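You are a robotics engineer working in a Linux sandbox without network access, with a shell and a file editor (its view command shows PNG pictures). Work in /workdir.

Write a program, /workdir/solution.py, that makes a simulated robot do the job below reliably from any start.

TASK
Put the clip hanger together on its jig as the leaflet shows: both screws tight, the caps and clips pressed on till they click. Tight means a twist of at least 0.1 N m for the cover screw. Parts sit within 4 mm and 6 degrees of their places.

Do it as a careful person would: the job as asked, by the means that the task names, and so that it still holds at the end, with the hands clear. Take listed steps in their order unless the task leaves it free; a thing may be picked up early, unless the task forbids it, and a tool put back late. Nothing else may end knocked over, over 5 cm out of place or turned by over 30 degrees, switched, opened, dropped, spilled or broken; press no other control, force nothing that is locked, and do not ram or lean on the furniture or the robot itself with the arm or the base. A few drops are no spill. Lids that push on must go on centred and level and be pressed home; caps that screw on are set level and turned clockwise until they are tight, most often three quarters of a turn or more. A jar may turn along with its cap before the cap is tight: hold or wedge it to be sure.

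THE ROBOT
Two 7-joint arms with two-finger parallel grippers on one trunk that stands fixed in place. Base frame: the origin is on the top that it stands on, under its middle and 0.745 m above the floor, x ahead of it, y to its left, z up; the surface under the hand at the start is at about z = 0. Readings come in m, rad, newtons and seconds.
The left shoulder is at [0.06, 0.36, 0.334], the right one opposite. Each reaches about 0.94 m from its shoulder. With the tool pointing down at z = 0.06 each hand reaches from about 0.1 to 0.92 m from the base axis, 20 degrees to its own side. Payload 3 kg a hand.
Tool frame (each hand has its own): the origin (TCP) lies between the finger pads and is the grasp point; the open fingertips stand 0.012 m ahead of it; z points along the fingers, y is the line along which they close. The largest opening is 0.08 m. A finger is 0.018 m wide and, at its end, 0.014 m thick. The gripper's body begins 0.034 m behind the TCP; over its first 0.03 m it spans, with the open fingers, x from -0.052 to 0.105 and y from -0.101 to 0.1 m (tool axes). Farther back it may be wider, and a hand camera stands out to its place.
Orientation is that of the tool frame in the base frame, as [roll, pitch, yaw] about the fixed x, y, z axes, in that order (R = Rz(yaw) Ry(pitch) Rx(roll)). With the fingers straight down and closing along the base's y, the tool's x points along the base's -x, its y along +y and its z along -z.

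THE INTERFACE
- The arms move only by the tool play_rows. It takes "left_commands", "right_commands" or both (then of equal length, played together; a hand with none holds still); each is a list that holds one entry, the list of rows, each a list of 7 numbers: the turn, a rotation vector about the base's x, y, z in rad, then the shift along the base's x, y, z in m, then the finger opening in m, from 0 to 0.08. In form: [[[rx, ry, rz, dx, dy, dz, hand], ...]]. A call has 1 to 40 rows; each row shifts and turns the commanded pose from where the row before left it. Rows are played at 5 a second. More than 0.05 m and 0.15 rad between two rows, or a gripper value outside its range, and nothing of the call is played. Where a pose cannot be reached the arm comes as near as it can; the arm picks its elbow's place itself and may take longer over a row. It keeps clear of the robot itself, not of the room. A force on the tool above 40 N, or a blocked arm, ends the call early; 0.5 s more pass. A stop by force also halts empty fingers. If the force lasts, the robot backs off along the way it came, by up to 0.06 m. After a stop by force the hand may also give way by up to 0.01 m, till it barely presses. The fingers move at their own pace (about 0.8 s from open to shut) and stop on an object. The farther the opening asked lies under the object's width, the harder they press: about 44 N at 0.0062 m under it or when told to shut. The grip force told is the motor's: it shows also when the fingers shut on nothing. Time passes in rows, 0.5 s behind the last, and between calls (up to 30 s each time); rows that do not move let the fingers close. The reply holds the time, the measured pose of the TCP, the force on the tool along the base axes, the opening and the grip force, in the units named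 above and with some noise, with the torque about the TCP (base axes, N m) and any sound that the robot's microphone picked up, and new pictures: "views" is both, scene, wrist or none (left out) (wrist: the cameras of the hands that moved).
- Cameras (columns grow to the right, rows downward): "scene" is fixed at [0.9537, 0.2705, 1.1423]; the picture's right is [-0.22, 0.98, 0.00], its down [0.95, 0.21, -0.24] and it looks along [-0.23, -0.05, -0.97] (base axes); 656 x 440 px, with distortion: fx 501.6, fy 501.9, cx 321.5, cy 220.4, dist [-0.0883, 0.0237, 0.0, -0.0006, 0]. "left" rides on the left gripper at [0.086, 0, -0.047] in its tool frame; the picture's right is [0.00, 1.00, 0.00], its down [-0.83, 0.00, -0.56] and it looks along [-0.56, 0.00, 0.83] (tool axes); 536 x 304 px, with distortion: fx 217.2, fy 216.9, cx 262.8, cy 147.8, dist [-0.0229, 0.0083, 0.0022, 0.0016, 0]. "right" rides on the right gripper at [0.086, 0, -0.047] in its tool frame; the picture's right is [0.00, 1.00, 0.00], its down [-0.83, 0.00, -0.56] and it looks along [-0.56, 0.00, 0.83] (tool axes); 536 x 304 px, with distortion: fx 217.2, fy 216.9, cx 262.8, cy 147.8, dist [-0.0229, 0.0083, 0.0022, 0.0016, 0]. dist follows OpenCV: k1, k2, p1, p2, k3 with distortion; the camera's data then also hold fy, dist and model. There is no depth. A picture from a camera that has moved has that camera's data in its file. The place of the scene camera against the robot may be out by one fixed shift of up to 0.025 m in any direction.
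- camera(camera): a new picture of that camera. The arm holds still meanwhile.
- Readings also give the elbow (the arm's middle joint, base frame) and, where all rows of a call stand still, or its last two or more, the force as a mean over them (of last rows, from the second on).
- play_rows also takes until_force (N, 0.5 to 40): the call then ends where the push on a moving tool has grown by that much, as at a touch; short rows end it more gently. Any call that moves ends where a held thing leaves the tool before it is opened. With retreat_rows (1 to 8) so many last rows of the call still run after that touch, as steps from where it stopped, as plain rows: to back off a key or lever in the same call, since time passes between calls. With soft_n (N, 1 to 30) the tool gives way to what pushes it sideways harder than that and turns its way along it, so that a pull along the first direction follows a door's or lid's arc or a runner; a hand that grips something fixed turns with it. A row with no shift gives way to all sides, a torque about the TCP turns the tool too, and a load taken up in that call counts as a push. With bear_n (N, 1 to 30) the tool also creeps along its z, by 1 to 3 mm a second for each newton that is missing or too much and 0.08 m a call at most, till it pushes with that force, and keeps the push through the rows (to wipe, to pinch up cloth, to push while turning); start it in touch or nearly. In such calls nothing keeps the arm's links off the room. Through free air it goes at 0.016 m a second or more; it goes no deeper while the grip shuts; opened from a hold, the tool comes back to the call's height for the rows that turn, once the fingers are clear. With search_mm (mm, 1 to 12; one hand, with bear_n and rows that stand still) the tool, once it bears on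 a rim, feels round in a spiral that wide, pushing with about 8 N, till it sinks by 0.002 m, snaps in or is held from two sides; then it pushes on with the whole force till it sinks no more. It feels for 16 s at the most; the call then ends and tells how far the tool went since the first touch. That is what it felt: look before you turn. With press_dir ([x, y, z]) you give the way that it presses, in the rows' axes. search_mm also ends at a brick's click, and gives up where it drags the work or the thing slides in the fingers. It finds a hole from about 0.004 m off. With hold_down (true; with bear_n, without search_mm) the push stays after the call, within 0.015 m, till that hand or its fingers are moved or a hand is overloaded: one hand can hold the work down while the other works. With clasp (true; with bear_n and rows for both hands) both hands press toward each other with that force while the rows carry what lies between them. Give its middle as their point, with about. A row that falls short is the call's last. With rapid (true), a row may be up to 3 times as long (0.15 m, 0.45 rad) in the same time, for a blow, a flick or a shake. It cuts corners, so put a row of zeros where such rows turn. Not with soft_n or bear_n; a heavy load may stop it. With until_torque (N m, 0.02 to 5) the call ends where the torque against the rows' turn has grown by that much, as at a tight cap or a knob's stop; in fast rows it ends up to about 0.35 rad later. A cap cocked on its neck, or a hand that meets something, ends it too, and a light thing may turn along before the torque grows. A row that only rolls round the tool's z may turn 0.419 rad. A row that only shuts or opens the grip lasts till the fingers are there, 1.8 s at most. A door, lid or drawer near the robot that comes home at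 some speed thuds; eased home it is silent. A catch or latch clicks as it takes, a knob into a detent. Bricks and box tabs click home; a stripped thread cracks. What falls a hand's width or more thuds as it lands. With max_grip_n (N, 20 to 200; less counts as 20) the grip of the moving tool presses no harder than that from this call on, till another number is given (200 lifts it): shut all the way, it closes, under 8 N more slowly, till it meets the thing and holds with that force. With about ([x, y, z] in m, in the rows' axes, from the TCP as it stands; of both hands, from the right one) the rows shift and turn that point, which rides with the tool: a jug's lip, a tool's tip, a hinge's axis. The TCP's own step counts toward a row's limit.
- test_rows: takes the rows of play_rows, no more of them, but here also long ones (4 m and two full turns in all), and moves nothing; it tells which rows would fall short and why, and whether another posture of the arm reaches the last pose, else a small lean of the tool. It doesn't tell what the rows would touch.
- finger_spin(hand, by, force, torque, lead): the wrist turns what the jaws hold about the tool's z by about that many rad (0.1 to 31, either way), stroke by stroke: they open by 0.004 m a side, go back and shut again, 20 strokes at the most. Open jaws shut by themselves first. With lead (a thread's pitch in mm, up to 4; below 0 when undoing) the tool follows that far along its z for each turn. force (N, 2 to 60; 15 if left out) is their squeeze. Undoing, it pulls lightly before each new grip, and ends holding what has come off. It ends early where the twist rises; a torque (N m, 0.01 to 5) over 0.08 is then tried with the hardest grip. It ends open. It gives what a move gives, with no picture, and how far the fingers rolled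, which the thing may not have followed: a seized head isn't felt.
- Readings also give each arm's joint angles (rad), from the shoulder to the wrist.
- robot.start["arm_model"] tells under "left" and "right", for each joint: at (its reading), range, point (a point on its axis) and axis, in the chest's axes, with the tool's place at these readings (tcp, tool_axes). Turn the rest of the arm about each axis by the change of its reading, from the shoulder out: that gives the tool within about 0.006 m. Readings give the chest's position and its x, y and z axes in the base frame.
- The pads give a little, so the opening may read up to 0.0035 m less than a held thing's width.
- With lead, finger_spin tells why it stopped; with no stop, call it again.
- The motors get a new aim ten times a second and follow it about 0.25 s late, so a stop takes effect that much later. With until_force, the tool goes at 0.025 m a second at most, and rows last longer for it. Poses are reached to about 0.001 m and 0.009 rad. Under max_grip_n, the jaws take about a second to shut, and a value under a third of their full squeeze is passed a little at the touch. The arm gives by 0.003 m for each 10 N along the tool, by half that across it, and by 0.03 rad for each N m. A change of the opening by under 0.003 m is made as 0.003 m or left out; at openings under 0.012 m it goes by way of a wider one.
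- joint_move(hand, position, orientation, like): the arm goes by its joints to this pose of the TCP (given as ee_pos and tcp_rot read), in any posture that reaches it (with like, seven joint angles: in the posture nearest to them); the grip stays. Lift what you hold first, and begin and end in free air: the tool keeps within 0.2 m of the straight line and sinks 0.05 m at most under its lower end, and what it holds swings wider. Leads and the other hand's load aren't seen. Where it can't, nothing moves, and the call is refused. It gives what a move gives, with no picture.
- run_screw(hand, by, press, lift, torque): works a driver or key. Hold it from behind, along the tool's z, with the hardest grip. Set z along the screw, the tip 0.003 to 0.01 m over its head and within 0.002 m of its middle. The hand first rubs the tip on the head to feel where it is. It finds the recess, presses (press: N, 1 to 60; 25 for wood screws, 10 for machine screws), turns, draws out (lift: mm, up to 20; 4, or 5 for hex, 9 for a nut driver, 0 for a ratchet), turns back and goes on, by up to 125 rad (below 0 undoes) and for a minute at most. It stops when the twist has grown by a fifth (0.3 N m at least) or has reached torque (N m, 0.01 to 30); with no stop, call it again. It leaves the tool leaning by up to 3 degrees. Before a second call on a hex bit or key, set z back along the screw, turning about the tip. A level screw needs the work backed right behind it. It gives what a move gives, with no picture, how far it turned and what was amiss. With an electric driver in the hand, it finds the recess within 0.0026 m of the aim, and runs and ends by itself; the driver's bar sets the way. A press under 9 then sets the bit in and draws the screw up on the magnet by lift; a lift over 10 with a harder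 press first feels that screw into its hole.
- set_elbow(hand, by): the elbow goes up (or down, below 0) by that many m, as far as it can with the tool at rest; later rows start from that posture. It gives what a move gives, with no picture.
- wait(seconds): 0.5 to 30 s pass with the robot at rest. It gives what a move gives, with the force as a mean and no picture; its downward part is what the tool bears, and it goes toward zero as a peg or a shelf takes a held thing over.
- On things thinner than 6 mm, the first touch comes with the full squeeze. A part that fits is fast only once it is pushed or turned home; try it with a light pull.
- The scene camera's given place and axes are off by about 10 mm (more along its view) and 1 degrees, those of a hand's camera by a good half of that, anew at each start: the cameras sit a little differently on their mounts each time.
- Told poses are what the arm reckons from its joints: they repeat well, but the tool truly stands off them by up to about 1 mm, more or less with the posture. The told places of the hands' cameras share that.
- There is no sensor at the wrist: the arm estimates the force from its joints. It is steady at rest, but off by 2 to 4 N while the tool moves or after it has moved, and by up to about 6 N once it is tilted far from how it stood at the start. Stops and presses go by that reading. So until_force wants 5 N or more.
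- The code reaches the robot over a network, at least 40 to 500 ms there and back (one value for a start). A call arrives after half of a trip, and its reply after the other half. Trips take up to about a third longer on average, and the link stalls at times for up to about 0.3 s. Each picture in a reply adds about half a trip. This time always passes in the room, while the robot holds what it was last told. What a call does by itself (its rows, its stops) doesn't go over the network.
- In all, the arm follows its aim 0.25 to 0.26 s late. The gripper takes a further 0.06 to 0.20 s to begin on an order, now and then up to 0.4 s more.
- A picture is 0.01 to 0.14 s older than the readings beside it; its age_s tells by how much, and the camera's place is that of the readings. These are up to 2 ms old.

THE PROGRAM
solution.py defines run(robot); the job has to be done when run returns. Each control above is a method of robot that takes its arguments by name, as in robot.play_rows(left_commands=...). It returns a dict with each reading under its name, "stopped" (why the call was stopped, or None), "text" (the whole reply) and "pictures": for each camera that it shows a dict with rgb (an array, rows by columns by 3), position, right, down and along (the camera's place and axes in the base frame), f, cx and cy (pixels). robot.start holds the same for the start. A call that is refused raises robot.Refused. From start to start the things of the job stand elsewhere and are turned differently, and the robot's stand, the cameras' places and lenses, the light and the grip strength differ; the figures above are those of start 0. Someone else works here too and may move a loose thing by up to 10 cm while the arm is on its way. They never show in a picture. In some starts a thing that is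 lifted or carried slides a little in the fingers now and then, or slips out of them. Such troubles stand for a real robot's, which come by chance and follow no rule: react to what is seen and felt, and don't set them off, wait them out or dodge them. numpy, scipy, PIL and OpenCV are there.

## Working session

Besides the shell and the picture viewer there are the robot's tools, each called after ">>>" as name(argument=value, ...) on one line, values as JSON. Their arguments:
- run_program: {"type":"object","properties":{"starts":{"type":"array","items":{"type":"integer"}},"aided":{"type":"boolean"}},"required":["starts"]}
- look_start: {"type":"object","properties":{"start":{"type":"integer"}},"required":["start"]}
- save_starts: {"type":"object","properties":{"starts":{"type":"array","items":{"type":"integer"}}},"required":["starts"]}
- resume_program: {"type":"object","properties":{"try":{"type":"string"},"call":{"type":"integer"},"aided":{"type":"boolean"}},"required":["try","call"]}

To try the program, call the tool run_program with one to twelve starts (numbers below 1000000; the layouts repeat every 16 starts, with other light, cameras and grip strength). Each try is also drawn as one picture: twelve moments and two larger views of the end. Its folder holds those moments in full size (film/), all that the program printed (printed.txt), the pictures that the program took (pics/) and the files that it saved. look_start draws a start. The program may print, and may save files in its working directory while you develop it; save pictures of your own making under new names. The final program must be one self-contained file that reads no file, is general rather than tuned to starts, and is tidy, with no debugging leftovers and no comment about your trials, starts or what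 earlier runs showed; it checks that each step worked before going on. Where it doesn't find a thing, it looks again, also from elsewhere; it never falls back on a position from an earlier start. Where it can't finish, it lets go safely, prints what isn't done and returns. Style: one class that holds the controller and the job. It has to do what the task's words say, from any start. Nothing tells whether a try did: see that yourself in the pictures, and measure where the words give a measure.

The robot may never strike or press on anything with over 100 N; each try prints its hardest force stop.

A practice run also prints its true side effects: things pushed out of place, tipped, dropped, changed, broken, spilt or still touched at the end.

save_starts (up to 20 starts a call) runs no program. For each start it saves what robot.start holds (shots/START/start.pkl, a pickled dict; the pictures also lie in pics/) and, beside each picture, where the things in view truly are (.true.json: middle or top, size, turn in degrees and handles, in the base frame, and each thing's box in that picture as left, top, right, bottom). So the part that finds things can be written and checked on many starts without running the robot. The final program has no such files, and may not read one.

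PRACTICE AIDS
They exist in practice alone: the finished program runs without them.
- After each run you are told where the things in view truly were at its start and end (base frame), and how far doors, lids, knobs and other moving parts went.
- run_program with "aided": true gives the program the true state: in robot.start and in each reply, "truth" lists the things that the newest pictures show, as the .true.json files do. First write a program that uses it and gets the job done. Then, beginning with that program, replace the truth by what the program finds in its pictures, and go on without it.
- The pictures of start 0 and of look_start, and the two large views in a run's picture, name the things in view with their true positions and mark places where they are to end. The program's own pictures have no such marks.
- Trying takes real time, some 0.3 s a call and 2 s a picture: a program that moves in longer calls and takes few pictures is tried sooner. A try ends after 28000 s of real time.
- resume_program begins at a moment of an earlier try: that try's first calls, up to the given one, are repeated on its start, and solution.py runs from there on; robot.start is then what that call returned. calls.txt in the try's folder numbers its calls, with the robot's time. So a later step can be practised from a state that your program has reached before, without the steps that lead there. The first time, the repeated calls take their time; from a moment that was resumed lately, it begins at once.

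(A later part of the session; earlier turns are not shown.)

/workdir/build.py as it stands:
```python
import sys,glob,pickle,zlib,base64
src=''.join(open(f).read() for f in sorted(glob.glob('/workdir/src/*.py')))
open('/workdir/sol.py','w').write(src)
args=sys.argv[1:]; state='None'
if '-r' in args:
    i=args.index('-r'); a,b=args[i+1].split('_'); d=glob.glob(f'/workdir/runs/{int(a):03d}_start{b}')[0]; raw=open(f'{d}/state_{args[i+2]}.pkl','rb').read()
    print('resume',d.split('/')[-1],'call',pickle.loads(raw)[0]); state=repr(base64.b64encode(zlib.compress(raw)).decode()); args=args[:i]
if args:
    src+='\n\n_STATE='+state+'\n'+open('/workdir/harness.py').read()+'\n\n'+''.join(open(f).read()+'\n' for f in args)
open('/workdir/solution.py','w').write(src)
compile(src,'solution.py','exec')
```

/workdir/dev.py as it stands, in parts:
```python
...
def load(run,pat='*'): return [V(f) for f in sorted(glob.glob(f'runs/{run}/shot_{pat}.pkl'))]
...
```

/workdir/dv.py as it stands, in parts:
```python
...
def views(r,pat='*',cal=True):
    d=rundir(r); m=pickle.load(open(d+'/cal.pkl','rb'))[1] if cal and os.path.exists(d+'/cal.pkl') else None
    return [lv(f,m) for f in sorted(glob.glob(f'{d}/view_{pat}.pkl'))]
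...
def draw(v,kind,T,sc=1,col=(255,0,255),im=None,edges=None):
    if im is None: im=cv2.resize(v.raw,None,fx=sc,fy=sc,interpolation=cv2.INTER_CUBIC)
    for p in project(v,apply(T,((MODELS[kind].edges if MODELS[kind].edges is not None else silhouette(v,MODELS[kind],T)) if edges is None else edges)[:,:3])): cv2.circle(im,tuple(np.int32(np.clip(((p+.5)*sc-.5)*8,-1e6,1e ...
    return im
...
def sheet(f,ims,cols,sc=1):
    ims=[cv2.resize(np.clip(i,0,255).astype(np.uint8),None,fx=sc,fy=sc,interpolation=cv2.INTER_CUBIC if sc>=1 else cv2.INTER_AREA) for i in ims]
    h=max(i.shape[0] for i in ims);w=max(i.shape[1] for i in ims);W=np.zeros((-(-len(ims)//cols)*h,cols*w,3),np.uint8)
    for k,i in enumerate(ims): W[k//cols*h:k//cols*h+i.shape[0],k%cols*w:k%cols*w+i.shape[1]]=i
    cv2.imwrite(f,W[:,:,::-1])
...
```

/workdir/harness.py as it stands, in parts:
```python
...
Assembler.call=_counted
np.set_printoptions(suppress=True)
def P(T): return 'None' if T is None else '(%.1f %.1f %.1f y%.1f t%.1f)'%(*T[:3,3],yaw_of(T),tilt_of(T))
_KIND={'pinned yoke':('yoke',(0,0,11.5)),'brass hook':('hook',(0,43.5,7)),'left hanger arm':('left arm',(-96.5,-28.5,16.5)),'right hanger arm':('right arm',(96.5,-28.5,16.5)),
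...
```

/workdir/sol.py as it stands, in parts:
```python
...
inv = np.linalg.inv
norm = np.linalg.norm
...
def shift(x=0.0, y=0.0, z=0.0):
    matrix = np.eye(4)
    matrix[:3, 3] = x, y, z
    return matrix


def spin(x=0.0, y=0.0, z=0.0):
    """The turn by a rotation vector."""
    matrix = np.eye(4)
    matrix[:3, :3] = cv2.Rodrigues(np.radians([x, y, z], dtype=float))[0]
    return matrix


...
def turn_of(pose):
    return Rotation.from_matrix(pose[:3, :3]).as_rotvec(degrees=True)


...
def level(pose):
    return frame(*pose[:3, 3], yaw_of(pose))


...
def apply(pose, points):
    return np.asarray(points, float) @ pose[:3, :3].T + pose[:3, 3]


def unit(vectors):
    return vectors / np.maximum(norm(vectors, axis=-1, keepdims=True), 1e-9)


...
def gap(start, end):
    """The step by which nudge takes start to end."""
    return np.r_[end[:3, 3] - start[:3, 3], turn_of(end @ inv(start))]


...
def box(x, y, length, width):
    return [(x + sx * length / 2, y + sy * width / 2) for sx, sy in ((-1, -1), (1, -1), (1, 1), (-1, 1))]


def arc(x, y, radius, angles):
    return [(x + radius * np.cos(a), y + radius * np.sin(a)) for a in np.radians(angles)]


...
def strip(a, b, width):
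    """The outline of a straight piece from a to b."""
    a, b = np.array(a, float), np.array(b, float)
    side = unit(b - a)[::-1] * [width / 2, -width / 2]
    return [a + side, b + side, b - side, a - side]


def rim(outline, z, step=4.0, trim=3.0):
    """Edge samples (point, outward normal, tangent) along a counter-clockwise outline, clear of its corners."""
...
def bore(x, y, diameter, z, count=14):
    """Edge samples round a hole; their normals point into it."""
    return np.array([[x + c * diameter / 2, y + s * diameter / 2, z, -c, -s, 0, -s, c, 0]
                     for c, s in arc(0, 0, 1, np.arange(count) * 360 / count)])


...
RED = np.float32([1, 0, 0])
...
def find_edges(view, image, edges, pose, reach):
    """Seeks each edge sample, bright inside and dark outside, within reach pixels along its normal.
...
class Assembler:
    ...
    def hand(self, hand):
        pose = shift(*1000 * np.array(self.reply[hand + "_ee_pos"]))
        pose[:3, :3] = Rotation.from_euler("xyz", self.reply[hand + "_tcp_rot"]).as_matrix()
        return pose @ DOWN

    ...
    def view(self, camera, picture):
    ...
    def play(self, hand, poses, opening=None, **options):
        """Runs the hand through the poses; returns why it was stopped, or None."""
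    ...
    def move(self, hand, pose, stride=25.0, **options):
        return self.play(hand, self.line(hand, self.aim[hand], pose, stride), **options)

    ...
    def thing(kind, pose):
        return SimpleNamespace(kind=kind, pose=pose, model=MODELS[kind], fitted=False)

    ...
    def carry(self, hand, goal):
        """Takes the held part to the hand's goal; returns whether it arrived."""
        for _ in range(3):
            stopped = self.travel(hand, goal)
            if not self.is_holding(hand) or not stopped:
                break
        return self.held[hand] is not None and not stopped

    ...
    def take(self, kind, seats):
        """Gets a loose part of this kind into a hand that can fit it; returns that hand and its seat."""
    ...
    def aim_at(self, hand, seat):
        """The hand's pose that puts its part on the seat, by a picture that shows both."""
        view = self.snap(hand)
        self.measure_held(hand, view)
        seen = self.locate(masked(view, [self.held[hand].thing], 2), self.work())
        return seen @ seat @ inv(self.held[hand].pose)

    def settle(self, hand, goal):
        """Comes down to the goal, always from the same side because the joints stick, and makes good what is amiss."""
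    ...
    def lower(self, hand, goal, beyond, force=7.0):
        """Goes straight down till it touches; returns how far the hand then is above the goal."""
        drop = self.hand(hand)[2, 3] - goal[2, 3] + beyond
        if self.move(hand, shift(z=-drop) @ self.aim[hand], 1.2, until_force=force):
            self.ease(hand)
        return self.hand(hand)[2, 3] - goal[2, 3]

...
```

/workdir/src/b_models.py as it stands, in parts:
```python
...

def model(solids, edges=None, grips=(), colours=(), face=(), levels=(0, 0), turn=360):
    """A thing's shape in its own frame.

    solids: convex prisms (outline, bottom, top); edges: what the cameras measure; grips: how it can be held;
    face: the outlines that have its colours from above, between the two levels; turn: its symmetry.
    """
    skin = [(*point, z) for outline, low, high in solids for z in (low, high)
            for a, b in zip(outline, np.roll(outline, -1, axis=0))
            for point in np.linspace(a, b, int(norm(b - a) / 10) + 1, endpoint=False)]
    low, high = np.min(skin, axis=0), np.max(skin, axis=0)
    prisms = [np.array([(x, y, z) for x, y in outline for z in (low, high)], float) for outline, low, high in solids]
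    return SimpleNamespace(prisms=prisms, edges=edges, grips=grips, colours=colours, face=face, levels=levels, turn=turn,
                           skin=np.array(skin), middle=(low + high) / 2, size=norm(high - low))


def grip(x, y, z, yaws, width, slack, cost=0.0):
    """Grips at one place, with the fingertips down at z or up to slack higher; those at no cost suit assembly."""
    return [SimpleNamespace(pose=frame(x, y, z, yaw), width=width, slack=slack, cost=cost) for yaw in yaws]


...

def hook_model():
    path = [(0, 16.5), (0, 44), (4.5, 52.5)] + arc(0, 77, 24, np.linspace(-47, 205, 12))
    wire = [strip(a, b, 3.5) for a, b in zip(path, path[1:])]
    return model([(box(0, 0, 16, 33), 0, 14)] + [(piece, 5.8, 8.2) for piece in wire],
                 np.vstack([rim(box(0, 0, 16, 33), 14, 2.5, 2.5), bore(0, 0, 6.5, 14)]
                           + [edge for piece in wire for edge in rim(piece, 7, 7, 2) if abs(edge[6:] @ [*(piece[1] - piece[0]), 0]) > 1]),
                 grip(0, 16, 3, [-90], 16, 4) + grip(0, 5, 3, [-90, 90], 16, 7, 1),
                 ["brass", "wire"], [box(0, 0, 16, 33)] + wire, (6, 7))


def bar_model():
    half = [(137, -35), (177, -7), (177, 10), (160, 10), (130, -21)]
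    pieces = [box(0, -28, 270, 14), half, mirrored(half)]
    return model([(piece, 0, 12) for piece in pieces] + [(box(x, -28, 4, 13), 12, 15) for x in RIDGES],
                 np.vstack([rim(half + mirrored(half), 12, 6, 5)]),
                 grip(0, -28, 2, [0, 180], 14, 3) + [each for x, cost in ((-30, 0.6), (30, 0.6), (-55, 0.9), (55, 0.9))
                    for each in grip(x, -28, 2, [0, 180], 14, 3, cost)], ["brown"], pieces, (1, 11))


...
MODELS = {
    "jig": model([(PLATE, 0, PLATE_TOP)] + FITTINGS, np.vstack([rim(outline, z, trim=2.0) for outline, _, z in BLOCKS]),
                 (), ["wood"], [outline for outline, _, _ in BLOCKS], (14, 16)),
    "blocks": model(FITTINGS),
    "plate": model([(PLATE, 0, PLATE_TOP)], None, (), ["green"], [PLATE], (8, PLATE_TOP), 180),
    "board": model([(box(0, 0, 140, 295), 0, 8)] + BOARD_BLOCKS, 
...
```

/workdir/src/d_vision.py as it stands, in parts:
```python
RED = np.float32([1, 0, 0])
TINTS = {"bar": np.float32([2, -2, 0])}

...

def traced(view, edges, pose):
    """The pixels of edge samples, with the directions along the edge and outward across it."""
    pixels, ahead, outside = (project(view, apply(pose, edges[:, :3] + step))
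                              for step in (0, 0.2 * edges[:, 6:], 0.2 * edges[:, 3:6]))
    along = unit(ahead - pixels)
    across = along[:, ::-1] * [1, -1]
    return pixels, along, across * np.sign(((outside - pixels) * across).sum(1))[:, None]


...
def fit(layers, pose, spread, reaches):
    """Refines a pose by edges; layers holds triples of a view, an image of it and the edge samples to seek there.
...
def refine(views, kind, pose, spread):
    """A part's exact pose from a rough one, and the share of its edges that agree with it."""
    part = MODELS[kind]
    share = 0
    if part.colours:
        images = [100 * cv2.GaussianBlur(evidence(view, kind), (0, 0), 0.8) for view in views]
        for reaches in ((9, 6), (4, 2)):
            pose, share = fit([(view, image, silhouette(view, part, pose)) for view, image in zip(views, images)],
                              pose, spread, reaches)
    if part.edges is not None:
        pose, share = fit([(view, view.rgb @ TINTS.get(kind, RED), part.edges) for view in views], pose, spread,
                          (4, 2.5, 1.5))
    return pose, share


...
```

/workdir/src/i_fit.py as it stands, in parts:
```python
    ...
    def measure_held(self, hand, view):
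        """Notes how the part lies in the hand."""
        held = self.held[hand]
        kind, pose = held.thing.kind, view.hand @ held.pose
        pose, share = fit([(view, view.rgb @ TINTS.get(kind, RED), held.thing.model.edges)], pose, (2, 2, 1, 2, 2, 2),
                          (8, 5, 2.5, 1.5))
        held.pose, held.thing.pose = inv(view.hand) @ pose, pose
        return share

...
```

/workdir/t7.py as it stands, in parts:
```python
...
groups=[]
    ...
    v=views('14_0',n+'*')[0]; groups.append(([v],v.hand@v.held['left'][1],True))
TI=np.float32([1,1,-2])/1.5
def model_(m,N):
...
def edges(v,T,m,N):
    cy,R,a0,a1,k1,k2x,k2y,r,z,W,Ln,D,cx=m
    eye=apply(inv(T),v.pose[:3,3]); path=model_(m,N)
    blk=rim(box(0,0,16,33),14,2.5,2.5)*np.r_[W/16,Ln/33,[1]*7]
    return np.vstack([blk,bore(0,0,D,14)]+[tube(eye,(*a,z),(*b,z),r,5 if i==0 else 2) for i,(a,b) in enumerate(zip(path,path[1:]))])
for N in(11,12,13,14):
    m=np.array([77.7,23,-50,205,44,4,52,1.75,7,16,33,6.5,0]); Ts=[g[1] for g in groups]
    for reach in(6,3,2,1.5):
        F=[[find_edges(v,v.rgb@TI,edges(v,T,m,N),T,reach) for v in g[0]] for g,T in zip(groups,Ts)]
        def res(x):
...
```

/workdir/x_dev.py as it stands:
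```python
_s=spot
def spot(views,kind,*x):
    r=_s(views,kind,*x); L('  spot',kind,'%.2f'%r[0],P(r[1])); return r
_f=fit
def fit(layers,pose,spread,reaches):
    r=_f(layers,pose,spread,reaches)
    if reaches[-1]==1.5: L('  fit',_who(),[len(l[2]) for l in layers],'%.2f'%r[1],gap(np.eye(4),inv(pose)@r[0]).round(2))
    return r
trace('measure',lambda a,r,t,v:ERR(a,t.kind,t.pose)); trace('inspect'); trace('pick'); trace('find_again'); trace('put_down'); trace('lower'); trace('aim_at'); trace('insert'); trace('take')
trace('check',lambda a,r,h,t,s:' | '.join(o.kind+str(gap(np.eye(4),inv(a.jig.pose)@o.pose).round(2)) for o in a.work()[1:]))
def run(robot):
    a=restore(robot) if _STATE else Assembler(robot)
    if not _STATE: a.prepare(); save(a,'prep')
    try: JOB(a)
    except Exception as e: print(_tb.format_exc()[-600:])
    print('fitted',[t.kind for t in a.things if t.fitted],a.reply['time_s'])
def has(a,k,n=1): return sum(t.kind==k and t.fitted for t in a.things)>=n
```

```bash
cd /workdir && python3 - <<'E'
s=open('t7.py').read()
s=s.replace("TI=np.float32([1,1,-2])/1.5","TI=RED").replace("for N in(11,12,13,14):","np.set_printoptions(suppress=True)\nfor N in(13,):").replace("[77.7,23,-50,205,44,4,52,1.75,7,16,33,6.5,0]","[78,24,-50,205,44,4,52,1.75,7,16,33,6.5,0]")
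s+='''
ims=[]
for g,T in list(zip(groups,Ts))[5:7]:
    v=g[0][0]; sc=3.5
    im=draw(v,'hook',T,sc,edges=edges(v,T,m,N))
    ims.append(im[:,500:1400])
sheet('v/a.png',ims,2)
'''
open('t7.py','w').write(s)
E
time python3 t7.py; python3 - <<'E'
import json
d=json.load(open('/workdir/shots/0/pics/000_scene.true.json')) if __import__('os').path.exists('/workdir/shots/0/pics/000_scene.true.json') else None
print([t for t in (d['things'] if isinstance(d,dict) else d) if 'hook' in t['name']])
E
```

```text
13 [ 77.63  23.95 -49.65 203.85  44.07   4.44  51.71   1.51   8.34  16.23
  32.25   6.3    0.27] cost 68.3 med 0.246 1393
['(518.1 -292.6 0.5 y87.2 t3.5)', '(714.5 92.9 13.2 y120.4 t3.9)', '(713.4 92.8 13.1 y120.3 t3.5)', '(714.0 93.4 12.7 y120.2 t3.2)', '(713.8 93.6 13.4 y119.5 t3.4)', '(666.5 170.0 33.5 y90.2 t1.2)', '(664.9 172.0 33.1 y90.5 t1.7)', '(662.9 172.7 34.4 y91.3 t5.1)', '(663.7 171.3 34.5 y89.9 t0.8)']
['(15.4 1.2 -14.3 y90.7 t2.9)', '(14.6 1.3 -14.2 y90.6 t2.3)', '(15.5 2.2 -14.3 y91.5 t5.7)', '(15.2 1.0 -15.2 y90.2 t2.2)']
[{'name': 'brass hook', 'centre': [0.473, -0.292, 0.005], 'size': [0.054, 0.121, 0.014], 'yaw': 87.0, 'tilt': 3, 'foot_top_z': [-0.005, 0.016], 'box': [138, 78, 162, 116]}]
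real	0m29.878s
user	0m32.280s
sys	0m0.096s
```

View /workdir/v/a.png

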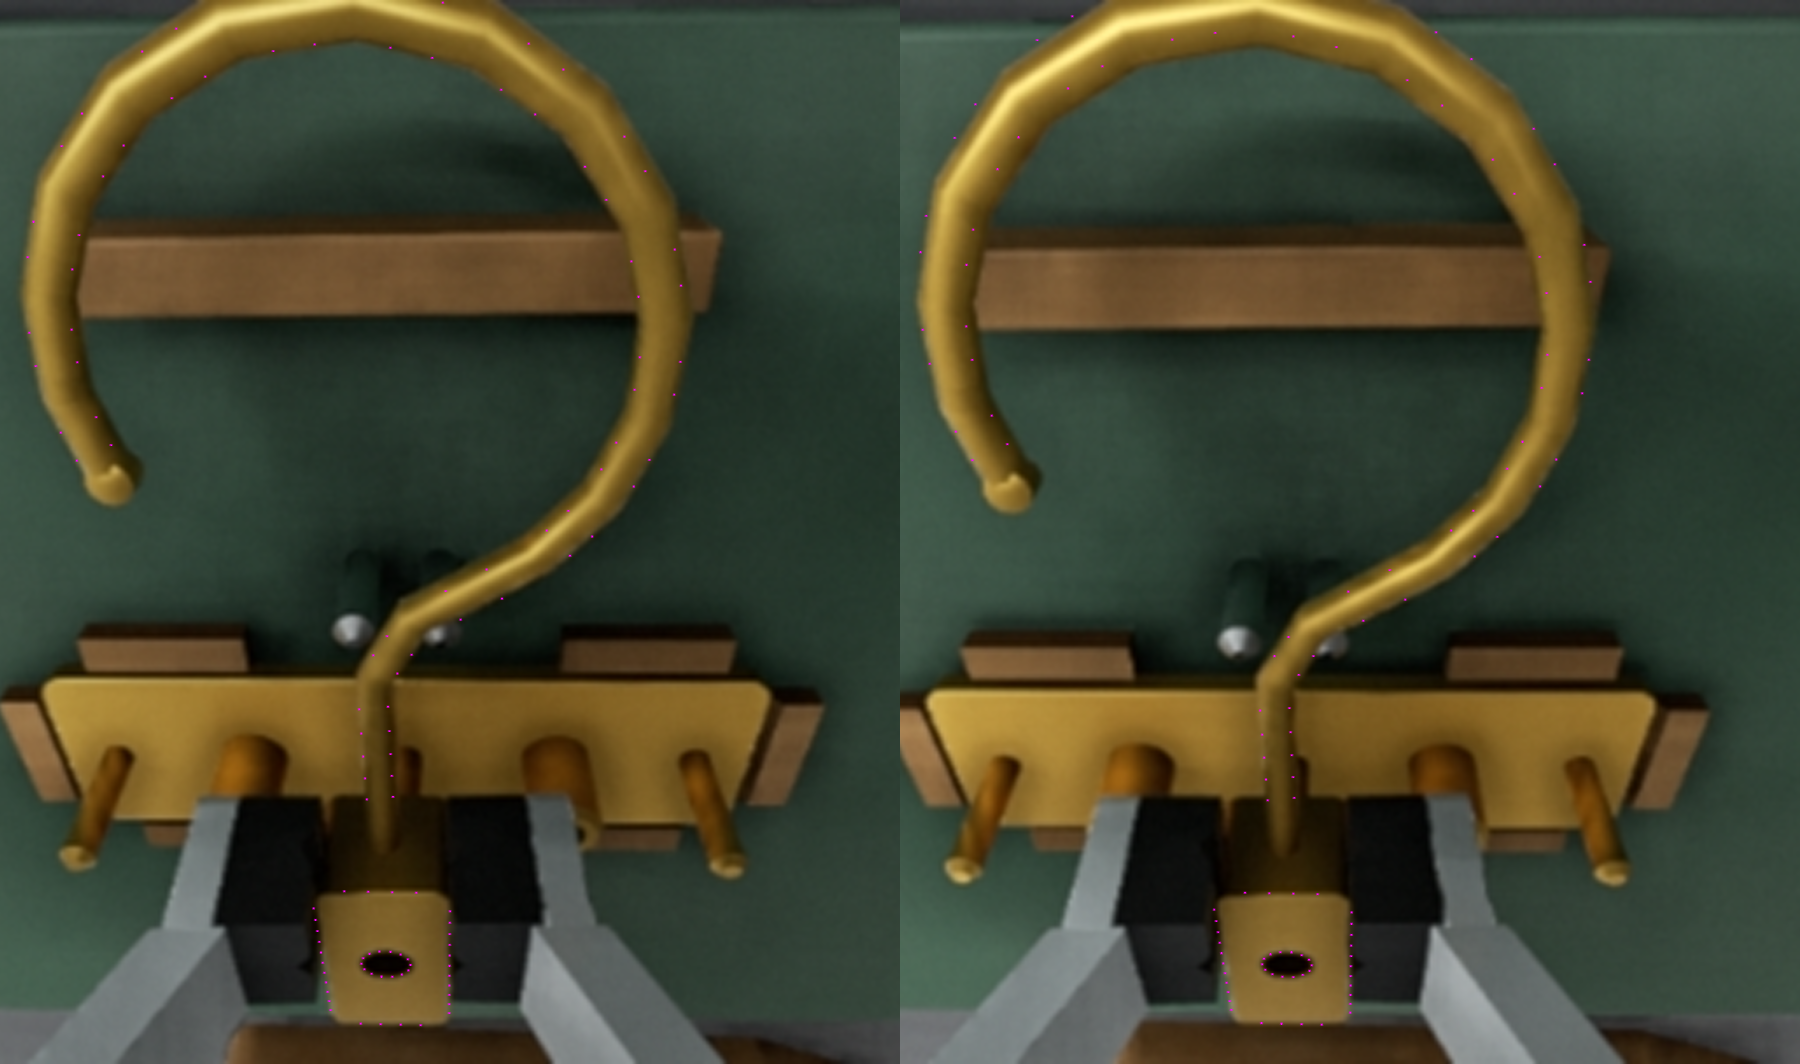

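```bash
cd /workdir && python3 - <<'E'
s=open('t7.py').read()
s=s.replace("F=[[find_edges(v,v.rgb@TI,edges(v,T,m,N),T,reach) for v in g[0]] for g,T in zip(groups,Ts)]","F=[[fe(v,edges(v,T,m,N),T,reach) for v in g[0]] for g,T in zip(groups,Ts)]")
s=s.replace("TI=RED","""NB=len(rim(box(0,0,16,33),14,2.5,2.5))+14
def chroma(v):
    rgb=cv2.GaussianBlur(v.rgb,(0,0),0.5)+4
    return np.float32(100*(rgb[...,1]-rgb[...,2])/(rgb[...,1]+rgb[...,2]+10)) if MODE==0 else 100*cv2.GaussianBlur(v.maps['brass'],(0,0),0.8) if MODE==1 else v.rgb@np.float32([1,1,-2])/1.5
MODE=int(sys.argv[1])
def fe(v,e,T,reach):
    a=find_edges(v,v.rgb@RED,e[:NB],T,reach); b=find_edges(v,chroma(v),e[NB:],T,reach)
    return [np.concatenate(x) for x in zip(a,b)]""")
open('t7.py','w').write(s)
E
(python3 t7.py 0 & python3 t7.py 1; wait; python3 t7.py 2)
```

```text
13 [ 77.84  23.87 -49.49 205.34  45.08   4.33  52.38   2.23   8.06  16.23
  32.25   6.31  -0.19] cost 69.8 med 0.265 1410
['(518.2 -292.8 0.4 y86.7 t3.8)', '(714.1 93.1 13.4 y120.0 t3.5)', '(713.3 92.7 13.1 y119.7 t3.0)', '(713.6 93.5 13.0 y119.8 t3.0)', '(713.7 93.5 13.5 y118.7 t3.0)', '(666.3 170.1 33.6 y89.8 t1.3)', '(665.7 171.7 32.7 y90.1 t1.6)', '(664.4 171.7 33.7 y90.0 t1.4)', '(665.4 171.1 33.7 y89.7 t1.5)']
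['(15.2 1.3 -14.2 y90.3 t2.8)', '(15.4 1.0 -14.5 y90.1 t1.6)', '(17.0 1.2 -15.0 y90.2 t1.4)', '(16.9 0.8 -15.9 y90.0 t2.7)']
13 [ 77.77  23.76 -50.09 204.6   43.25   4.04  51.51   2.38   7.73  16.16
  32.38   6.32   0.61] cost 53.7 med 0.219 1363
['(517.9 -292.7 0.6 y87.2 t3.7)', '(714.5 92.9 13.1 y120.5 t3.4)', '(713.5 92.5 13.1 y120.1 t3.3)', '(714.0 93.2 12.9 y120.1 t3.2)', '(713.7 93.5 13.4 y119.5 t3.1)', '(665.6 169.5 33.9 y89.9 t2.1)', '(664.8 171.3 33.0 y90.3 t2.0)', '(663.7 171.8 34.0 y90.5 t1.1)', '(664.6 170.3 34.0 y89.9 t4.5)']
['(14.5 0.6 -13.9 y90.4 t1.2)', '(14.6 0.5 -14.2 y90.3 t1.2)', '(16.2 1.3 -14.7 y90.7 t1.4)', '(16.2 -0.0 -15.6 y90.1 t3.5)']
13 [ 77.81  23.78 -50.06 204.81  43.91   3.95  51.89   1.78   7.6   16.19
  32.46   6.32   0.14] cost 40.0 med 0.177 1393
['(517.8 -292.8 0.7 y86.8 t3.5)', '(714.3 92.9 13.3 y120.1 t3.1)', '(713.5 92.5 13.0 y119.8 t2.9)', '(713.9 93.2 12.9 y119.8 t2.9)', '(713.7 93.4 13.4 y119.0 t2.8)', '(666.3 169.8 33.6 y89.8 t1.0)', '(665.6 171.6 32.7 y90.2 t1.2)', '(662.6 171.9 34.4 y90.2 t0.6)', '(663.6 171.1 34.5 y89.6 t1.4)']
['(15.2 1.0 -14.2 y90.2 t1.7)', '(15.3 0.8 -14.5 y90.2 t0.9)', '(15.1 1.4 -14.2 y90.4 t1.0)', '(15.1 0.8 -15.2 y89.9 t1.6)']
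```

```bash
cd /workdir && cat >> t7.py <<'E'
for k,n in enumerate(('044','052','060','068')):
    v=views('14_0',n+'*')[0]; Told=[t[1] for t in v.things if t[0]=='hook'][0]
    pred=v.held['left'][1]@inv(Told)@Ts[k]
    got=inv(groups[5+k][0][0].hand)@Ts[5+k]
    print(pred[:3,3].round(2),turn_of(pred@spin(z=-90)).round(1),got[:3,3].round(2),turn_of(got@spin(z=-90)).round(1),v.width)
E
python3 t7.py 2 | tail -4; grep -A12 'pick l' runs/014_start0/log.txt | head -40
```

```text
[ 15.2    0.04 -14.35] [ 0.1 -1.2  0.1] [ 15.2    0.97 -14.22] [ 0.8 -1.5  0.2] 15.299999999999999
[ 15.75   0.26 -14.63] [ 1.1 -0.7  0.1] [ 15.34   0.83 -14.53] [ 0.2 -0.9  0.2] 15.100000000000001
[ 17.04   0.14 -15.21] [ 0.8 -0.4  0.2] [ 15.12   1.38 -14.23] [ 1.  -0.2  0.4] 15.100000000000001
[ 16.85   0.31 -15.38] [ 1.4 -0.6  0.2] [ 15.11   0.8  -15.16] [ 0.2 -1.6 -0.1] 15.100000000000001
   #114 308s pick l  views=wrist (502.7 -291.9 60.2 y-3.4 t1.7) w30.1 F [-1.  0.  1.]  
  spot hook 0.71 (517.0 -292.4 0.7 y86.9 t0.0)
  spot hook 0.72 (516.8 -292.7 0.0 y86.9 t0.0)
  fit refine [76, 76] 0.91 [-0.28 -0.72 -0.01  1.07 -0.01 -0.2 ]
measure hook(517.7 -292.9 0.6 y86.7 t2.6) [v42 v43] -> True err [1.1 1.8 1.1] yaw -0.3 tilt 3
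   #115 310s pick l   (503.0 -292.3 45.8 y-3.4 t2.2) w30.1 F [ 0. -0.  2.]  
   #116 312s pick l  until_f=8 (502.1 -292.0 14.5 y-3.4 t2.1) w30.1 F [-0.  0.  1.]  
   #117 314s setfingers l   (502.1 -292.1 14.7 y-3.4 t2.1) w15.3 F [-0.  0.  1.]  
pick left hook(517.7 -292.9 0.6 y86.7 t2.6) {pose=(0.0 16.0 15.0 y-90.0 t0.0) width=16 opening=30 suits=True cost=0.57} [v42] -> True 
take hook [(664.7 170.9 16.0 y89.9 t0.0)] -> [left (664.7 170.9 16.0 y89.9 t0.0)] 
   #118 319s travel l   (650.3 169.8 66.6 y0.1 t0.5) w15.3 F [-1.  0. -0.]  
   #119 320s aimat l  views=wrist (649.8 169.4 67.4 y0.1 t0.4) w15.3 F [-1.  1. -1.]  
  fit measureheld [76] 0.67 [ 1.48  0.59  0.75 -0.64 -1.57  0.17]
  fit locate [167, 88] 0.99 [ 0.34  0.02  0.06 -0.07 -0.06  0.03]
aim_at left (664.7 170.9 16.0 y89.9 t0.0) -> (650.2 170.2 29.9 y-0.3 t1.6) 
   #120 321s insert l   (651.3 168.9 48.1 y-0.5 t1.6) w15.3 F [-1. -1. -0.]  
   #121 322s aimat l  views=wrist (651.3 169.3 48.0 y-0.5 t1.7) w15.3 F [-2. -1. -0.]  
  fit measureheld [76] 0.84 [-0.21  0.45 -0.06 -0.03 -0.33  0.12]
  fit locate [165, 85] 1.00 [ 0.28  0.07 -0.07 -0.12 -0.07  0.04]
aim_at left (664.7 170.9 16.0 y89.9 t0.0) -> (650.6 170.4 29.9 y-0.4 t1.9) 
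   #122 324s settle l   (651.5 169.1 44.4 y-0.2 t2.0) w15.3 F [-0. -1.  0.]  
--
   #159 385s pick l  views=wrist (701.0 84.9 71.1 y30.0 t1.8) w23.2 F [-0.  1.  1.]  
  spot hook 0.78 (714.3 91.7 12.8 y119.0 t0.0)
  spot hook 0.78 (713.4 93.4 12.0 y120.5 t0.0)
  fit refine [76, 76] 0.93 [ 0.96 -0.29 -1.27  0.77 -1.11  0.92]
measure hook(714.2 92.6 13.3 y120.0 t2.9) [v50 v51] -> True err [0.2 1.9 1.5] yaw -0.0 tilt 3
   #160 387s pick l   (699.8 85.1 57.4 y30.0 t2.7) w23.2 F [-1. -0.  1.]  
   #161 389s pick l  until_f=8 (699.7 85.5 27.2 y30.0 t2.7) w23.2 F [-0.  0.  2.]  
   #162 390s setfingers l   (699.7 85.5 27.3 y30.0 t2.7) w15.1 F [-0.  1.  2.]  
pick left hook(714.2 92.6 13.3 y120.0 t2.9) {pose=(0.0 16.0 15.0 y-90.0 t0.0) width=16 opening=23 suits=True cost=1.14} [v50] -> True 
take hook [(664.7 170.9 16.0 y89.9 t0.0)] -> [left (664.7 170.9 16.0 y89.9 t0.0)] 
   #163 392s travel l   (649.6 171.4 67.0 y-0.1 t0.3) w15.1 F [-2. -1.  0.]  
   #164 393s aimat l  views=wrist (649.7 171.4 66.8 y0.0 t0.2) w15.1 F [-2. -2.  1.]  
  fit measureheld [76] 0.71 [ 1.09  1.16  0.57  0.01 -0.97  0.09]
  fit locate [167, 88] 0.99 [ 0.28 -0.03  0.12  0.02 -0.07  0.05]
aim_at left (664.7 170.9 16.0 y89.9 t0.0) -> (650.4 170.3 30.1 y-0.2 t0.9) 
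   #165 394s insert l   (650.3 170.9 47.7 y-0.0 t0.9) w15.1 F [-0. -0.  0.]  
   #166 395s aimat l  views=wrist (650.2 171.0 47.2 y-0.0 t0.9) w15.1 F [-1.  0.  0.]  
  fit measureheld [76] 0.81 [-0.03  0.1  -0.1   0.    0.03  0.06]
```

```bash
cd /workdir && grep -E 'settle|aim_at|lower' runs/014_start0/log.txt | head -64; cat kin.py | head -30
```

```text
aim_at left (664.7 170.9 16.0 y89.9 t0.0) -> (650.2 170.2 29.9 y-0.3 t1.6) 
aim_at left (664.7 170.9 16.0 y89.9 t0.0) -> (650.6 170.4 29.9 y-0.4 t1.9) 
   #122 324s settle l   (651.5 169.1 44.4 y-0.2 t2.0) w15.3 F [-0. -1.  0.]  
   #123 326s settle l   (650.5 170.2 45.0 y-0.6 t2.0) w15.3 F [-1. -0. -0.]  
   #124 328s settle l   (650.2 170.6 44.8 y-0.4 t1.7) w15.3 F [-0.  1.  1.]  
   #125 330s settle l   (650.9 170.8 45.1 y-0.1 t2.1) w15.3 F [-1.  0.  0.]  
   #126 332s lower l  until_f=7.00 (650.6 170.7 42.0 y-0.1 t2.1) w15.3 F [-1.  1.  0.] row 6 (left hand): TOUCH {'stopped in row 6 (left hand)': "the force on the tool changed by as much as was asked; the commanded pose now lies on the row's line, as far along as the tool got"}
lower left (650.6 170.4 29.9 y-0.4 t1.9) 4 -> 12.14 
aim_at left (664.7 170.9 16.0 y89.9 t0.0) -> (650.8 170.5 30.0 y-0.4 t2.0) 
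aim_at left (664.7 170.9 16.0 y89.9 t0.0) -> (650.7 170.5 29.6 y-0.9 t2.3) 
   #133 340s settle l   (651.1 170.5 44.9 y-1.1 t2.4) w15.3 F [-1.  0. -0.]  
   #134 342s settle l   (650.7 170.7 44.8 y-0.8 t2.2) w15.3 F [-0. -1.  0.]  
   #135 344s settle l   (650.6 170.2 44.4 y-1.2 t2.4) w15.3 F [1. 1. 0.]  
   #136 346s settle l   (650.0 170.4 44.5 y-0.8 t2.3) w15.3 F [-1. -0.  0.]  
   #137 348s lower l  until_f=7.00 (649.8 170.5 41.6 y-0.7 t2.2) w15.3 F [-3.  0.  1.] row 6 (left hand): TOUCH {'stopped in row 6 (left hand)': "the force on the tool changed by as much as was asked; the commanded pose now lies on the row's line, as far along as the tool got"}
lower left (650.7 170.5 29.6 y-0.9 t2.3) 4 -> 11.98 
aim_at left (664.7 170.9 16.0 y89.9 t0.0) -> (650.7 170.4 30.0 y-0.4 t2.1) 
aim_at left (664.7 170.9 16.0 y89.9 t0.0) -> (650.7 170.5 30.0 y-0.3 t1.9) 
   #144 357s settle l   (650.9 170.5 44.7 y-0.7 t1.9) w15.1 F [-1. -1.  0.]  
   #145 359s settle l   (650.8 170.5 44.9 y0.1 t2.1) w15.1 F [ 0. -0.  0.]  
   #146 361s settle l   (650.4 169.7 45.3 y-0.5 t1.7) w15.1 F [-0.  1. -1.]  
   #147 363s settle l   (651.2 170.7 44.6 y-0.5 t1.9) w15.1 F [-1. -0.  1.]  
   #148 365s lower l  until_f=7.00 (651.0 170.6 42.3 y-0.5 t1.9) w15.1 F [-1.  1.  1.] row 5 (left hand): TOUCH {'stopped in row 5 (left hand)': "the force on the tool changed by as much as was asked; the commanded pose now lies on the row's line, as far along as the tool got"}
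lower left (650.7 170.5 30.0 y-0.3 t1.9) 4 -> 13.04 
aim_at left (664.7 170.9 16.0 y89.9 t0.0) -> (650.4 170.3 30.1 y-0.2 t0.9) 
aim_at left (664.7 170.9 16.0 y89.9 t0.0) -> (650.3 170.4 30.0 y-0.3 t0.9) 
   #167 397s settle l   (650.3 171.2 44.0 y-0.4 t0.9) w15.1 F [-0.  0.  1.]  
   #168 399s settle l   (649.9 170.5 44.9 y0.1 t0.7) w15.1 F [-1. -1. -1.]  
   #169 401s settle l   (651.1 170.1 45.2 y-0.3 t0.9) w15.1 F [-2.  1. -0.]  
   #170 404s settle l   (649.8 170.7 44.4 y-0.2 t0.8) w15.1 F [0. 0. 0.]  
   #171 407s lower l  until_f=7.00 (650.0 170.5 31.0 y-0.2 t0.7) w15.1 F [-1. -0.  2.] row 15 (left hand): TOUCH {'stopped in row 15 (left hand)': "the force on the tool changed by as much as was asked; the commanded pose now lies on the row's line, as far along as the tool got"}
lower left (650.3 170.4 30.0 y-0.3 t0.9) 4 -> 1.73 
aim_at left (664.7 170.9 16.0 y89.9 t0.0) -> (650.0 170.5 30.0 y-0.2 t1.4) 
aim_at left (664.7 170.9 16.0 y89.9 t0.0) -> (650.2 170.4 29.7 y-0.0 t1.4) 
   #178 416s settle l   (650.0 170.6 44.5 y-0.1 t1.5) w15.1 F [-1. -1.  1.]  
   #179 418s settle l   (650.2 170.5 44.9 y-0.1 t1.5) w15.1 F [-0.  0. -0.]  
   #180 420s lower l  until_f=7.00 (649.8 170.5 41.4 y-0.1 t1.5) w15.1 F [-2.  1.  0.] row 6 (left hand): TOUCH {'stopped in row 6 (left hand)': "the force on the tool changed by as much as was asked; the commanded pose now lies on the row's line, as far along as the tool got"}
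lower left (650.2 170.4 29.7 y-0.0 t1.4) 4 -> 11.69 
aim_at left (664.7 170.9 16.0 y89.9 t0.0) -> (650.1 170.6 30.0 y-0.1 t1.5) 
aim_at left (664.7 170.9 16.0 y89.9 t0.0) -> (650.2 170.4 29.9 y-0.1 t1.7) 
   #187 428s settle l   (650.1 169.6 45.0 y-0.1 t1.8) w15.1 F [-0.  1.  2.]  
   #188 431s settle l   (650.3 170.8 45.1 y-0.0 t1.5) w15.1 F [ 0. -1.  0.]  
   #189 433s settle l   (650.4 170.2 45.0 y-0.0 t1.4) w15.1 F [-0. -0.  0.]  
   #190 435s settle l   (650.1 170.7 44.9 y-0.1 t2.1) w15.1 F [-1. -0.  0.]  
   #191 436s lower l  until_f=7.00 (649.7 170.8 41.4 y-0.1 t2.1) w15.1 F [-2. -1.  2.] row 6 (left hand): TOUCH {'stopped in row 6 (left hand)': "the force on the tool changed by as much as was asked; the commanded pose now lies on the row's line, as far along as the tool got"}
lower left (650.2 170.4 29.9 y-0.1 t1.7) 4 -> 12.39 
aim_at left (664.7 170.9 16.0 y89.9 t0.0) -> (648.8 170.3 30.7 y-0.3 t0.7) 
aim_at left (664.7 170.9 16.0 y89.9 t0.0) -> (648.8 170.3 30.5 y-0.4 t1.0) 
   #210 469s settle l   (647.3 170.7 45.0 y-0.1 t0.9) w15.1 F [-0. -1.  1.]  
   #211 471s settle l   (648.8 170.4 45.1 y-0.5 t1.2) w15.1 F [-2. -1.  1.]  
   #212 473s lower l  until_f=7.00 (648.5 170.1 42.5 y-0.4 t1.2) w15.1 F [-2. -0.  1.] row 6 (left hand): TOUCH {'stopped in row 6 (left hand)': "the force on the tool changed by as much as was asked; the commanded pose now lies on the row's line, as far along as the tool got"}
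lower left (648.8 170.3 30.5 y-0.4 t1.0) 4 -> 12.77 
aim_at left (664.7 170.9 16.0 y89.9 t0.0) -> (648.8 170.3 30.6 y-0.4 t1.2) 
aim_at left (664.7 170.9 16.0 y89.9 t0.0) -> (648.8 170.5 30.4 y-0.4 t1.4) 
   #219 481s settle l   (648.5 170.5 45.6 y-0.5 t1.2) w15.1 F [-1.  0.  2.]  
   #220 484s settle l   (649.7 170.6 45.4 y-0.7 t1.4) w15.1 F [-0.  0. -0.]  
   #221 486s settle l   (648.6 170.2 45.2 y-0.3 t1.7) w15.1 F [-1. -0.  1.]  
   #222 488s settle l   (648.5 170.6 45.8 y-0.2 t1.3) w15.1 F [-1.  1.  1.]  
   #223 492s lower l  until_f=7.00 (648.4 170.4 31.7 y-0.2 t1.3) w15.1 F [-1.  0.  1.] row 17 (left hand): TOUCH {'stopped in row 17 (left hand)': "the force on the tool changed by as much as was asked; the commanded pose now lies on the row's line, as far along as the tool got"}
lower left (648.8 170.5 30.4 y-0.4 t1.4) 4 -> 1.91 
aim_at left (664.7 170.9 16.0 y89.9 t0.0) -> (648.9 170.4 30.4 y-0.3 t2.1) 
aim_at left (664.7 170.9 16.0 y89.9 t0.0) -> (648.8 170.5 30.3 y-0.3 t2.0) 
   #230 500s settle l   (649.3 170.3 45.7 y-0.3 t2.0) w15.1 F [-1.  0.  2.]  
   #231 503s settle l   (648.0 170.4 44.9 y-0.6 t1.9) w15.1 F [ 0. -0.  1.]  
import numpy as np,pickle,glob
from scipy.spatial.transform import Rotation as Rot
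st=pickle.load(open('shots/0/start.pkl','rb'))
def fk(m,q):
    R=np.eye(3);t=np.zeros(3);A=[];P=[]
    for a,p,d in zip(np.array(m['axis']),np.array(m['point']),q-np.array(m['at'])):
        A.append(R@a);P.append(R@p+t); r=Rot.from_rotvec(a/np.linalg.norm(a)*d).as_matrix(); t=t+R@(p-r@p);R=R@r
    x=R@m['tcp']+t; A=np.array(A);P=np.array(P)
    return x+[0,0,0.334],R@np.array(m['tool_axes']).T,np.vstack([np.cross(A,x-P).T,A.T])
prev={h:np.array(st[h+'_joint angles']) for h in('left','right')}
for f in sorted(glob.glob('runs/004_start0/shot_*.pkl'))[5:]:
    d=pickle.load(open(f,'rb'))['last']
    for h in prev:
        q1=np.array(d[h+'_joint angles']);m=st['arm_model'][h];q=prev[h].copy()
        if abs(q1-q).max()<0.05: continue
        x0,R0,_=fk(m,q);x1,R1,_=fk(m,q1);rv=Rot.from_matrix(R1@R0.T).as_rotvec()
        for s in np.r_[np.linspace(0,1,20),1,1]:
            x,R,J=fk(m,q);e=np.r_[x0+s*(x1-x0)-x,Rot.from_matrix(Rot.from_rotvec(rv*s).as_matrix()@R0@R.T).as_rotvec()]
            q=q+np.linalg.pinv(J)@e
        print(f[21:-4],h[0],np.round(q1,2),np.round(q-q1,2)[[0,2,4,6]],np.round(np.linalg.norm(x1-d[h+'_ee_pos'])*1e3,1),np.round(d[h+'_elbow'],2))
        prev[h]=q1
```

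```bash
cd /workdir && python3 - <<'E'
import re
def sub(f,a,b):
    s=open(f).read(); assert s.count(a)==1,(f,a,s.count(a)); open(f,'w').write(s.replace(a,b))
sub('src/b_models.py','levels=(0, 0), turn=360):','levels=(0, 0), turn=360, rods=()):')
sub('src/b_models.py','''turn: its symmetry.
''','''turn: its symmetry;
    rods: its round brass pieces (one end, the other end, radius).
''')
sub('src/b_models.py','levels=levels, turn=turn,\n                           skin','levels=levels, turn=turn,\n                           rods=rods, skin')
s=open('src/b_models.py').read()
a=s.index('def hook_model'); b=s.index('def bar_model')
s=s[:a]+'''def hook_model():
    block = box(0, 0, 16.1, 32.4)
    path = [(0, 19), (0, 44), (4, 51.9)] + arc(0, 77.8, 23.8, np.linspace(-50, 205, 14))
    wire = [strip(a, b, 3.6) for a, b in zip(path, path[1:])]
    return model([(block, 0, 14)] + [(piece, 5.8, 9.4) for piece in wire],
                 np.vstack([rim(block, 14, 2.5, 2.5), bore(0, 0, 6.3, 14)]),
                 grip(0, 16, 3, [-90], 16, 4) + grip(0, 5, 3, [-90, 90], 16, 7, 1), ["brass", "wire"], [block] + wire,
                 (6, 7), rods=[((*a, 7.6), (*b, 7.6), 1.8) for a, b in zip(path, path[1:])])


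'''+s[b:]
open('src/b_models.py','w').write(s)
sub('src/d_vision.py','TINTS = {','YELLOW = np.float32([0.7, 0.7, -1.4])\nTINTS = {')
sub('src/d_vision.py','def traced(view','''def flanks(view, part, pose):
    """Edge samples, in the part's frame, along both sides of its rods as the camera sees them."""
    eye = apply(inv(pose), view.pose[:3, 3])
    samples = []
    for a, b, radius in part.rods:
        along = unit(np.subtract(b, a))
        for point in np.linspace(a, b, max(int(norm(np.subtract(b, a)) / 4), 2) + 2)[1:-1]:
            normal = unit(np.cross(along, point - eye))
            samples += [[*(point + side * radius * normal), *(side * normal), *along] for side in (-1, 1)]
    return np.array(samples)


def layers_of(view, kind, pose):
    """What fit needs to find a part in a view."""
    part = MODELS[kind]
    layers = [(view, view.rgb @ TINTS.get(kind, RED), part.edges)]
    return layers + [(view, view.rgb @ YELLOW, flanks(view, part, pose))] if part.rods else layers


def traced(view''')
sub('src/d_vision.py','''        pose, share = fit([(view, view.rgb @ TINTS.get(kind, RED), part.edges) for view in views], pose, spread,
                          (4, 2.5, 1.5))''','''        pose, share = fit([layer for view in views for layer in layers_of(view, kind, pose)], pose, spread, (4, 2.5, 1.5))''')
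sub('src/i_fit.py','''        kind, pose = held.thing.kind, view.hand @ held.pose
        pose, share = fit([(view, view.rgb @ TINTS.get(kind, RED), held.thing.model.edges)], pose, (2, 2, 1, 2, 2, 2),
                          (8, 5, 2.5, 1.5))''','''        pose = view.hand @ held.pose
        pose, share = fit(layers_of(view, held.thing.kind, pose), pose, (2, 2, 1, 2, 2, 2), (14, 8, 5, 2.5, 1.5))''')
E
python3 build.py && cat > t8.py <<'E'
from dv import *
np.set_printoptions(suppress=True)
for v in views('14_0','*aimat*')[:24]:
    if v.name[:3] in('044','052','060','068'): T0=v.held['left'][1]; print()
    T=v.hand@T0
    T,sh=fit(layers_of(v,'hook',T),T,(2,2,1,2,2,2),(14,8,5,2.5,1.5)); T=inv(v.hand)@T
    print(v.name,'%.2f'%sh,T[:3,3].round(2),turn_of(T@spin(z=-90)).round(1),v.width)
E
python3 t8.py
```

```text
044_aimat 0.81 [ 15.59   1.34 -14.09] [ 1.1 -1.5  0.1] 15.299999999999999
045_aimat 0.86 [ 15.2    0.98 -14.22] [ 0.8 -1.6  0.1] 15.299999999999999
046_aimat 0.83 [ 15.03   0.94 -14.15] [ 0.8 -1.5  0. ] 15.299999999999999
047_aimat 0.84 [ 15.44   1.14 -14.34] [ 1.  -1.6  0.1] 15.299999999999999
048_aimat 0.83 [ 15.14   0.92 -14.05] [ 0.3 -1.7  0. ] 15.100000000000001
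049_aimat 0.84 [ 15.14   0.81 -14.34] [ 0.7 -1.6  0. ] 15.100000000000001

052_aimat 0.83 [ 15.37   0.82 -14.36] [ 0.  -0.9 -0.1] 15.100000000000001
053_aimat 0.90 [ 15.34   0.83 -14.53] [ 0.2 -0.9  0.1] 15.100000000000001
054_aimat 0.80 [ 15.27   0.6  -14.41] [ 0.1  0.3 -0. ] 15.100000000000001
055_aimat 0.87 [ 15.17   0.94 -14.59] [ 0.2  0.3 -0.1] 15.100000000000001
056_aimat 0.82 [ 15.21   0.43 -14.66] [-0.   0.3 -0.2] 15.100000000000001
057_aimat 0.88 [ 15.24   0.74 -14.74] [ 0.2  0.3 -0.1] 15.100000000000001

060_aimat 0.82 [ 16.75   1.13 -14.91] [-0.1 -0.6  0.2] 15.100000000000001
061_aimat 0.88 [ 16.88   1.06 -15.01] [ 0.1 -0.6  0.2] 15.100000000000001
062_aimat 0.82 [ 16.94   0.77 -14.92] [-0.2 -0.8  0.1] 15.100000000000001
063_aimat 0.87 [ 16.83   0.98 -15.07] [ 0.2 -0.7  0.2] 15.100000000000001
064_aimat 0.83 [ 16.44   0.73 -15.01] [ 0.1  0.7 -0. ] 15.100000000000001
065_aimat 0.87 [ 16.54   0.67 -15.21] [ 0.3  0.6 -0. ] 15.100000000000001

068_aimat 0.81 [ 16.72   1.1  -16.09] [ 0.  -2.  -0.1] 15.100000000000001
069_aimat 0.85 [ 16.84   0.64 -15.93] [ 0.1 -2.1 -0. ] 15.100000000000001
070_aimat 0.83 [ 16.7    0.92 -15.79] [-0.1 -2.2 -0.2] 15.100000000000001
071_aimat 0.88 [ 16.55   0.78 -15.83] [ 0.1 -2.2 -0.2] 15.100000000000001
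072_aimat 0.90 [ 17.33   0.72 -17.6 ] [-0.4 -4.2 -0.2] 15.100000000000001
073_aimat 0.87 [ 17.22   0.7  -17.59] [-0.1 -4.4 -0.1] 15.100000000000001
```

```bash
cd /workdir && cat > x_tol.py <<'E'
def JOB(a):
    seat=level(a.part('yoke').pose)@shift(z=16-a.part('yoke').pose[2,3])
    hand,seat=a.take('hook',[seat]); depth=12
    a.carry(hand, shift(z=depth + 25) @ seat @ inv(a.held[hand].pose)); goal=a.aim_at(hand,seat)
    for dx,dy in((0,0),(0,0),(1,0),(-1,0),(0,1),(0,-1),(1.5,1.5),(-2,0),(0,2.5)):
        a.move(hand, shift(z=depth + 6) @ goal,5); goal=a.aim_at(hand,seat)
        a.settle(hand, shift(dx,dy,depth + 3) @ goal)
        z=a.lower(hand,goal,4); e=gap(goal,a.hand(hand)).round(1); o=''
        if z>3:
            t=a.reply['time_s']
            a.play(hand,[a.aim[hand]]*2,bear_n=10,search_mm=3); a.aim[hand]=a.hand(hand)
            o=(gap(goal,a.hand(hand)).round(1),round(a.reply['time_s']-t),a.reply[hand+'_contact_force'],[l for l in a.reply['text'].split('\n') if not l.startswith(('left_','right_','chest','time'))])
        print(dx,dy,e,*o)
        a.move(hand,shift(z=depth+6)@a.aim[hand],5)
E
python3 build.py x_dev.py x_tol.py -r 13_0 yoke
```

```text
resume 013_start0 call 110
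```

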